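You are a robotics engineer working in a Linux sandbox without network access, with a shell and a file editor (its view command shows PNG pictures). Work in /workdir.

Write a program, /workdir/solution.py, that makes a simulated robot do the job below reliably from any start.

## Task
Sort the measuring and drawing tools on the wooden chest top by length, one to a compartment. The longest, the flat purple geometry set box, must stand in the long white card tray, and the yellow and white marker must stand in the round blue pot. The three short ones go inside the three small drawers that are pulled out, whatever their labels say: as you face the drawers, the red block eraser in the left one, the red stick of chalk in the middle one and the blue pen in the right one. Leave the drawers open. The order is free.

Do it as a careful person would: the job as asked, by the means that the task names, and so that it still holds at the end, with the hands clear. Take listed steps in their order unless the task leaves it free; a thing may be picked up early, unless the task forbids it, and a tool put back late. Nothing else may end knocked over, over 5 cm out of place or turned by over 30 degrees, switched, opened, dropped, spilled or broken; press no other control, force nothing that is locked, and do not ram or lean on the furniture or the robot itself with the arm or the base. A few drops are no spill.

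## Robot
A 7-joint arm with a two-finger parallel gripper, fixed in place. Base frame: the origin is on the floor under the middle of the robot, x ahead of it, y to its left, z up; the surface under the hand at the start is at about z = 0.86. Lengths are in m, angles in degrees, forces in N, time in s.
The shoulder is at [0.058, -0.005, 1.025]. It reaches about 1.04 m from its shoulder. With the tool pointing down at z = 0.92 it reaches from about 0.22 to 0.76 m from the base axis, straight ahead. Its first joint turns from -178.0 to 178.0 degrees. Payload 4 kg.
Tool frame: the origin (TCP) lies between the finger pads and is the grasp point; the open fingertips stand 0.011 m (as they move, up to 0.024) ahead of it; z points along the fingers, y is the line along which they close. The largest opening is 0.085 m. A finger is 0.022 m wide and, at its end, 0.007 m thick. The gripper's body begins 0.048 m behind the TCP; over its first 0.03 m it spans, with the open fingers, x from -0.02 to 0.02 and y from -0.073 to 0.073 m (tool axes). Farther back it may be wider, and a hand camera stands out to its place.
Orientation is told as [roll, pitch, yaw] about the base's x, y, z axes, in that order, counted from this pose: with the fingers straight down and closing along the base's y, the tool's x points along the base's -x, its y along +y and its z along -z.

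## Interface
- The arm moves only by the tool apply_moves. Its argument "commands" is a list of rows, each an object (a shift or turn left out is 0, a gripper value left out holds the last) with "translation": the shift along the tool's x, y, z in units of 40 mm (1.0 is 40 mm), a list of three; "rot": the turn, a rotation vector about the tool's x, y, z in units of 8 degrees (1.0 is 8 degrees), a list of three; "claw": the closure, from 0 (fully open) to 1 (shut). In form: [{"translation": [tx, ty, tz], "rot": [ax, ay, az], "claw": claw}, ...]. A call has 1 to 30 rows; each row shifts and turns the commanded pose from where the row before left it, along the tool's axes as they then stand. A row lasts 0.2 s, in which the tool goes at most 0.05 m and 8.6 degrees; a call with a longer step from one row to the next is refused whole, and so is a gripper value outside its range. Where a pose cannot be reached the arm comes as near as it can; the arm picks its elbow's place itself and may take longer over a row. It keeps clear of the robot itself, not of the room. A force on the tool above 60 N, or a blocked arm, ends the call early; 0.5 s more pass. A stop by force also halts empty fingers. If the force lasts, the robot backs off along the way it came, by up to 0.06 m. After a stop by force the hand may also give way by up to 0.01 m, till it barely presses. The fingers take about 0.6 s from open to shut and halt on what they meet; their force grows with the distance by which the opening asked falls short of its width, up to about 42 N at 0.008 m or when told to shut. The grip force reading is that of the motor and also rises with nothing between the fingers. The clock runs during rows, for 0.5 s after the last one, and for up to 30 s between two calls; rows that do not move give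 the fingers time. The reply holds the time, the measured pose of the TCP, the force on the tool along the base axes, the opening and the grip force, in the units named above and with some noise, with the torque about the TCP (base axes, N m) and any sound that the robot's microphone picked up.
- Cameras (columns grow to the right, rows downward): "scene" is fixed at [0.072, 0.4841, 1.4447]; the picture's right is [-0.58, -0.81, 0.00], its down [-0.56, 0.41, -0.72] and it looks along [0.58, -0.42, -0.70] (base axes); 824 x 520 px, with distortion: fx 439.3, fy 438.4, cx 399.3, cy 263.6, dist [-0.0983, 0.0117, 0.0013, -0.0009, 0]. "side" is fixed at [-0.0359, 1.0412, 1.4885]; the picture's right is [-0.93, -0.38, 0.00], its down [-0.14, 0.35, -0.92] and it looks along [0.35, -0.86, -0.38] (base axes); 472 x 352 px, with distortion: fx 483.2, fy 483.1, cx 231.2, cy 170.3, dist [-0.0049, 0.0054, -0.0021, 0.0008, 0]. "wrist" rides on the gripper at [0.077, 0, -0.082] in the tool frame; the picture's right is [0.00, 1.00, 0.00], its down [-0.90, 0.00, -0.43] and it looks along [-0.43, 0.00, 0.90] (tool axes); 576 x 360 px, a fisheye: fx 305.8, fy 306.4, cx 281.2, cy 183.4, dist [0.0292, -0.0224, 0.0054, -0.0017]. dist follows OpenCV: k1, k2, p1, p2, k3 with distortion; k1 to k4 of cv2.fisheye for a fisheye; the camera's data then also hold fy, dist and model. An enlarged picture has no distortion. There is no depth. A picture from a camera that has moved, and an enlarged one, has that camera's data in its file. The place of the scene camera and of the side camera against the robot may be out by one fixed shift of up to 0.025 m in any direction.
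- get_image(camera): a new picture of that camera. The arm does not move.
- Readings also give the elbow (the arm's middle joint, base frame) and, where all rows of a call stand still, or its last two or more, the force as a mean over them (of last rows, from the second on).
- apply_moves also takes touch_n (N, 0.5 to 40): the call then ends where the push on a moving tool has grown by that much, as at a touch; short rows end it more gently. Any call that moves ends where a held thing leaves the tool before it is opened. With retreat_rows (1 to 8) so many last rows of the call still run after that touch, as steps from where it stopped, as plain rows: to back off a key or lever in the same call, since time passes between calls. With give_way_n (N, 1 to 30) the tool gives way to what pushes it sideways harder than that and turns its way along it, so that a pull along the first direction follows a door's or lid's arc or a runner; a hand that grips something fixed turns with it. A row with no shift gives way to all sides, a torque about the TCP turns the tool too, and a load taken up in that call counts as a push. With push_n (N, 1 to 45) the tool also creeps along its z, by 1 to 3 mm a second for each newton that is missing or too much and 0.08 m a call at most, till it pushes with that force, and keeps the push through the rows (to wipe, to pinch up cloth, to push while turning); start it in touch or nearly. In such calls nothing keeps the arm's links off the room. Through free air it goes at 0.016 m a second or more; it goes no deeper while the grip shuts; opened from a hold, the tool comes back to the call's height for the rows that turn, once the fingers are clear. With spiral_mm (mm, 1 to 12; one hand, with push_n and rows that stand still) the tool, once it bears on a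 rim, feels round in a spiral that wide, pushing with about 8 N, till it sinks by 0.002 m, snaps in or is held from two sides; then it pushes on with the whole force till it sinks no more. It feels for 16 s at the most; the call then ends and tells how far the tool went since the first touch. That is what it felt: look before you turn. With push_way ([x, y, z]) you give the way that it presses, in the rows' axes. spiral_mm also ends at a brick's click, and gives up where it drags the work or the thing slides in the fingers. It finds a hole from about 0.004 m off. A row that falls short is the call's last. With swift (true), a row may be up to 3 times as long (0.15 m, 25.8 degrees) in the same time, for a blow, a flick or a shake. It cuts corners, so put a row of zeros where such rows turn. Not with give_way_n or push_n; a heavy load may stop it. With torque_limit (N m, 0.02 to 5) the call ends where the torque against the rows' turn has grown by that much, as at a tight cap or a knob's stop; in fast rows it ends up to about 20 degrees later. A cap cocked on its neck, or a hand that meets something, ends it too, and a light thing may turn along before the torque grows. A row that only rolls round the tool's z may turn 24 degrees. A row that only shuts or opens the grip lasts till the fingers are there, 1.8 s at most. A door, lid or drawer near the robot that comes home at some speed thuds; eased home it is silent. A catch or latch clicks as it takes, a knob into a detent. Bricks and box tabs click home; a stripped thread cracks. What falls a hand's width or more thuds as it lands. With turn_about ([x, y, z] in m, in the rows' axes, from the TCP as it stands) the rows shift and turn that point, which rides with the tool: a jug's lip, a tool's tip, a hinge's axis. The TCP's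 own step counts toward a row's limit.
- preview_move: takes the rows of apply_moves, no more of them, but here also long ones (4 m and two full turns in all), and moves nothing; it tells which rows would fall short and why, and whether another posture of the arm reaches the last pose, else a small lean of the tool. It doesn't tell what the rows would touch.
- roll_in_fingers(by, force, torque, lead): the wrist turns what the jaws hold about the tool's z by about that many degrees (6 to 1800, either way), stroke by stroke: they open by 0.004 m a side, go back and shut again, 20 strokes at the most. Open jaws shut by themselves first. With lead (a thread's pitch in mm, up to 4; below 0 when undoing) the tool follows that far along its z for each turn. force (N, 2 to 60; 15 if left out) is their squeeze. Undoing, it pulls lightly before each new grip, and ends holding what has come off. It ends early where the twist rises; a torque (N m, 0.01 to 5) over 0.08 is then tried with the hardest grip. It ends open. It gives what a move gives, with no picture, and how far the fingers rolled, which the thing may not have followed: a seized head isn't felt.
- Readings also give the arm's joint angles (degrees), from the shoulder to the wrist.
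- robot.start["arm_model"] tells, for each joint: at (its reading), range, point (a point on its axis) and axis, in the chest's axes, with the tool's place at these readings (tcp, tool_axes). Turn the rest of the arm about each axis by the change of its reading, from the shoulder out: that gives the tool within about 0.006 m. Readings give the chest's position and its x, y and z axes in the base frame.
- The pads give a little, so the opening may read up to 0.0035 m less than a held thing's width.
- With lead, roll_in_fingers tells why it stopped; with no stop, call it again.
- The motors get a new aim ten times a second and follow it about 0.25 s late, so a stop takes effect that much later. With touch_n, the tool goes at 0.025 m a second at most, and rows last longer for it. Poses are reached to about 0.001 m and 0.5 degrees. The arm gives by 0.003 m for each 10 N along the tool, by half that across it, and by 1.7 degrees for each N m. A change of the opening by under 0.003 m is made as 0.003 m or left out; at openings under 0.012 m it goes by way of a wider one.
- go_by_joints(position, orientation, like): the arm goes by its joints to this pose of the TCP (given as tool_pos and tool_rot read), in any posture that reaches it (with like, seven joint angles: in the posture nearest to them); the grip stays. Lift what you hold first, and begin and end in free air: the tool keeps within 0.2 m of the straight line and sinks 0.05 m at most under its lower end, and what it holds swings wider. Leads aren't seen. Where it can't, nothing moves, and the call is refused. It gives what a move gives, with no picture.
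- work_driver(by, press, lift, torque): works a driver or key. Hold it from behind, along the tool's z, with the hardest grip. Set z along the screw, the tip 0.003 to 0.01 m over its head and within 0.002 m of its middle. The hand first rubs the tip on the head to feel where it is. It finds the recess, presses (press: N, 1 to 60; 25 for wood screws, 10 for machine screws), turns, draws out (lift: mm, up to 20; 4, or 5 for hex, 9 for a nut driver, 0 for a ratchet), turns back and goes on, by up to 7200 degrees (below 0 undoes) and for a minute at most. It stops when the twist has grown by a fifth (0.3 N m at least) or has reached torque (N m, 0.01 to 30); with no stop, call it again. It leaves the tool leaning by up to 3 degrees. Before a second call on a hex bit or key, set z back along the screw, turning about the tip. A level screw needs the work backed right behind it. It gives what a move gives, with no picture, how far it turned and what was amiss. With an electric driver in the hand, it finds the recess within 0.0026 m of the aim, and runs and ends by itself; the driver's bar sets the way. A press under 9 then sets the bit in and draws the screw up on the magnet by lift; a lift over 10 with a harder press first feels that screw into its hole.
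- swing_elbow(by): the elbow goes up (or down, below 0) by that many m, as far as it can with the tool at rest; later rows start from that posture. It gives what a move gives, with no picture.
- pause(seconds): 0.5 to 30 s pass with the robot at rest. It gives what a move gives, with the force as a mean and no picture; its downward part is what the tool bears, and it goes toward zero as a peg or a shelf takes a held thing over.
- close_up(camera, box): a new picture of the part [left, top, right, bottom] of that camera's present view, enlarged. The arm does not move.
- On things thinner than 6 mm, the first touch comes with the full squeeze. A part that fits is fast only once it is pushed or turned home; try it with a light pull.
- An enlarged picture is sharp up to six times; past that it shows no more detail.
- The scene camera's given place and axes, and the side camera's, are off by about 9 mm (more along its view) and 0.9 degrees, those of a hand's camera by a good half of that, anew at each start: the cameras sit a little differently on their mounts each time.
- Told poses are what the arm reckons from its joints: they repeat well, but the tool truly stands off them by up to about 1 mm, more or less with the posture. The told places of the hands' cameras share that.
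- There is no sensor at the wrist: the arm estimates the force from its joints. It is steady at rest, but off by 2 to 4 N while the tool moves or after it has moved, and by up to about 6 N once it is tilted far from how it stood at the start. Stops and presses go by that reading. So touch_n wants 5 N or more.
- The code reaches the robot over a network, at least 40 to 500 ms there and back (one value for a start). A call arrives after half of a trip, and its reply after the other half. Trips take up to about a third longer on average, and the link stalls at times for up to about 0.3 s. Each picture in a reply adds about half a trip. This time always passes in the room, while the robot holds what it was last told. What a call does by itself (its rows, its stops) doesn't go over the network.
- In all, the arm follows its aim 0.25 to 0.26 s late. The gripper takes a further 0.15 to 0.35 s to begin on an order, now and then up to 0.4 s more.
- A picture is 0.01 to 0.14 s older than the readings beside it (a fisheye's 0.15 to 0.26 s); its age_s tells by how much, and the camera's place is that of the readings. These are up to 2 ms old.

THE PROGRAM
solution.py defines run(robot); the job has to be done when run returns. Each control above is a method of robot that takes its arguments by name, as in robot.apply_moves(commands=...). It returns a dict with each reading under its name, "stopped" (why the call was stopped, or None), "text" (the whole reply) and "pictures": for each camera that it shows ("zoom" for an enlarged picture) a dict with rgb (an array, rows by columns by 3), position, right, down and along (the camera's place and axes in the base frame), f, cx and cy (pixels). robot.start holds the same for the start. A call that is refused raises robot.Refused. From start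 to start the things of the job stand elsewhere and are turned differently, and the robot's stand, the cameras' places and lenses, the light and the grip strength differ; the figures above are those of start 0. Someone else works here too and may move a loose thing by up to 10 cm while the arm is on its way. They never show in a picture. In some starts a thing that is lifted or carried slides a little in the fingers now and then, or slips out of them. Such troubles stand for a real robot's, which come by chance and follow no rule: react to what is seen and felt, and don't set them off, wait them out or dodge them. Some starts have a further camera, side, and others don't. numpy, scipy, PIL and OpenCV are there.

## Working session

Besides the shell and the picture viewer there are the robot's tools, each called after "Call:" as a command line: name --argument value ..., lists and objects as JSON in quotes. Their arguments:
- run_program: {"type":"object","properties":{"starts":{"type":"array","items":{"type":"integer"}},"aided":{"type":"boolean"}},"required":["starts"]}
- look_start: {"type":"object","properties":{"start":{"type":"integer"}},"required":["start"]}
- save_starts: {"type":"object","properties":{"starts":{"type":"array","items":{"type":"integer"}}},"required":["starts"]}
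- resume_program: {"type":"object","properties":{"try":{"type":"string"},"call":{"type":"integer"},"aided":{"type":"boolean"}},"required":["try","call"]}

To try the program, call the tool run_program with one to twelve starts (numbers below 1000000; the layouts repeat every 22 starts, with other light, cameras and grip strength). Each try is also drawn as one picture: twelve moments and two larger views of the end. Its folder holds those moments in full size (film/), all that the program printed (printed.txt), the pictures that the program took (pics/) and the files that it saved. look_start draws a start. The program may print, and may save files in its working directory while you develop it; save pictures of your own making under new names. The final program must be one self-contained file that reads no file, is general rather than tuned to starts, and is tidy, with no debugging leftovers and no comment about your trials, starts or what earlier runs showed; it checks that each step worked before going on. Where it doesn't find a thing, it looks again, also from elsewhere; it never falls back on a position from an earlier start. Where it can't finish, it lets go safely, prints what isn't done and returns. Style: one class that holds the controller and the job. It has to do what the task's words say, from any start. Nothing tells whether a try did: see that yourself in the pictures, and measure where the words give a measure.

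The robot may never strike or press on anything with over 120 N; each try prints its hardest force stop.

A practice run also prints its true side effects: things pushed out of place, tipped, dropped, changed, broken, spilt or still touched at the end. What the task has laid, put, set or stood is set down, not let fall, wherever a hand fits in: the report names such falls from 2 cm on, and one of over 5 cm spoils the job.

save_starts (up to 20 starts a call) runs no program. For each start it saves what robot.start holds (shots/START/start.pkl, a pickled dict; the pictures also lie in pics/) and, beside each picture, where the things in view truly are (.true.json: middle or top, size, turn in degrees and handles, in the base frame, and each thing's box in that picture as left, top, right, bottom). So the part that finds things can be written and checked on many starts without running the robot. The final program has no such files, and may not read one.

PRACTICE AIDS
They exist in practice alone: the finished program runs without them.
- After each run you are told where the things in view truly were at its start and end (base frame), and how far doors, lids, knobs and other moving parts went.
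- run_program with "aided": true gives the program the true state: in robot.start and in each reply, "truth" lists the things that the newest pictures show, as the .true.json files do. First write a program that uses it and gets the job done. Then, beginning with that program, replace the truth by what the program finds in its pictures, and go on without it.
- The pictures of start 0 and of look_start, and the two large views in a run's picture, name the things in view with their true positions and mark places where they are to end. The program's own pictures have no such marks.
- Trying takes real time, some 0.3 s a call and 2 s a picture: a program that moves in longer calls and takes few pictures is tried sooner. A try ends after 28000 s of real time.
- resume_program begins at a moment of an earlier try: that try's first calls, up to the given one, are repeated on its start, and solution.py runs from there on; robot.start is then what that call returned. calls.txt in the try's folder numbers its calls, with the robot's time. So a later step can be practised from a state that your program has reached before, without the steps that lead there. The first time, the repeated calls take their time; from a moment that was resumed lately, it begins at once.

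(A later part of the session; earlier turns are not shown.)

View /workdir/viz/ends_v5.png

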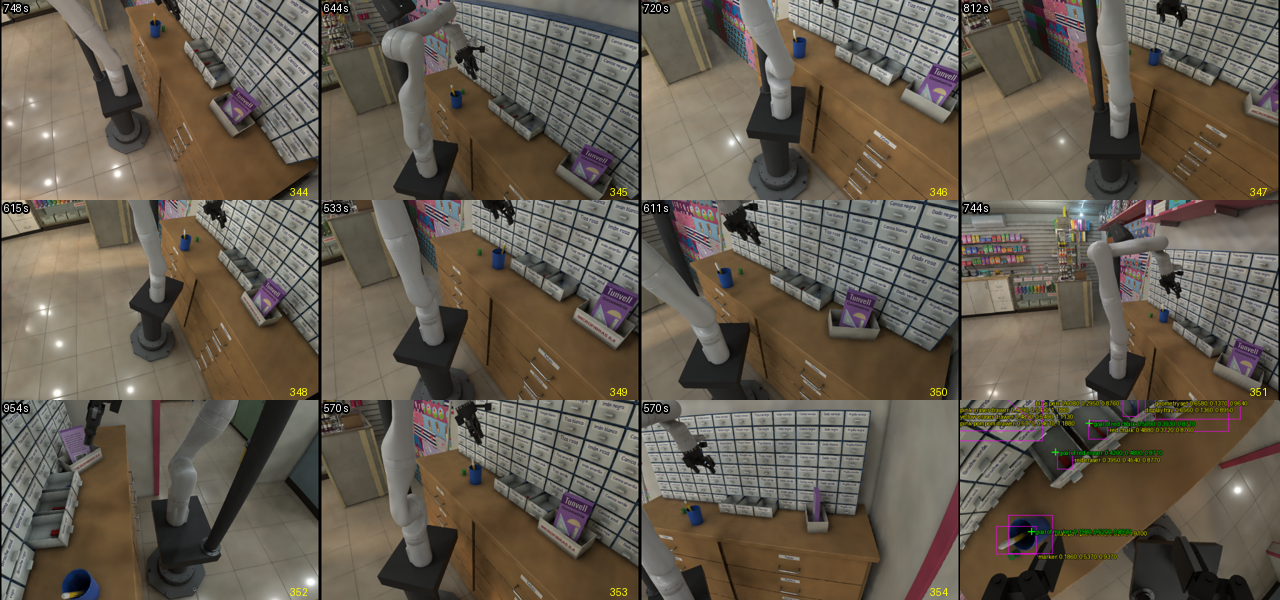

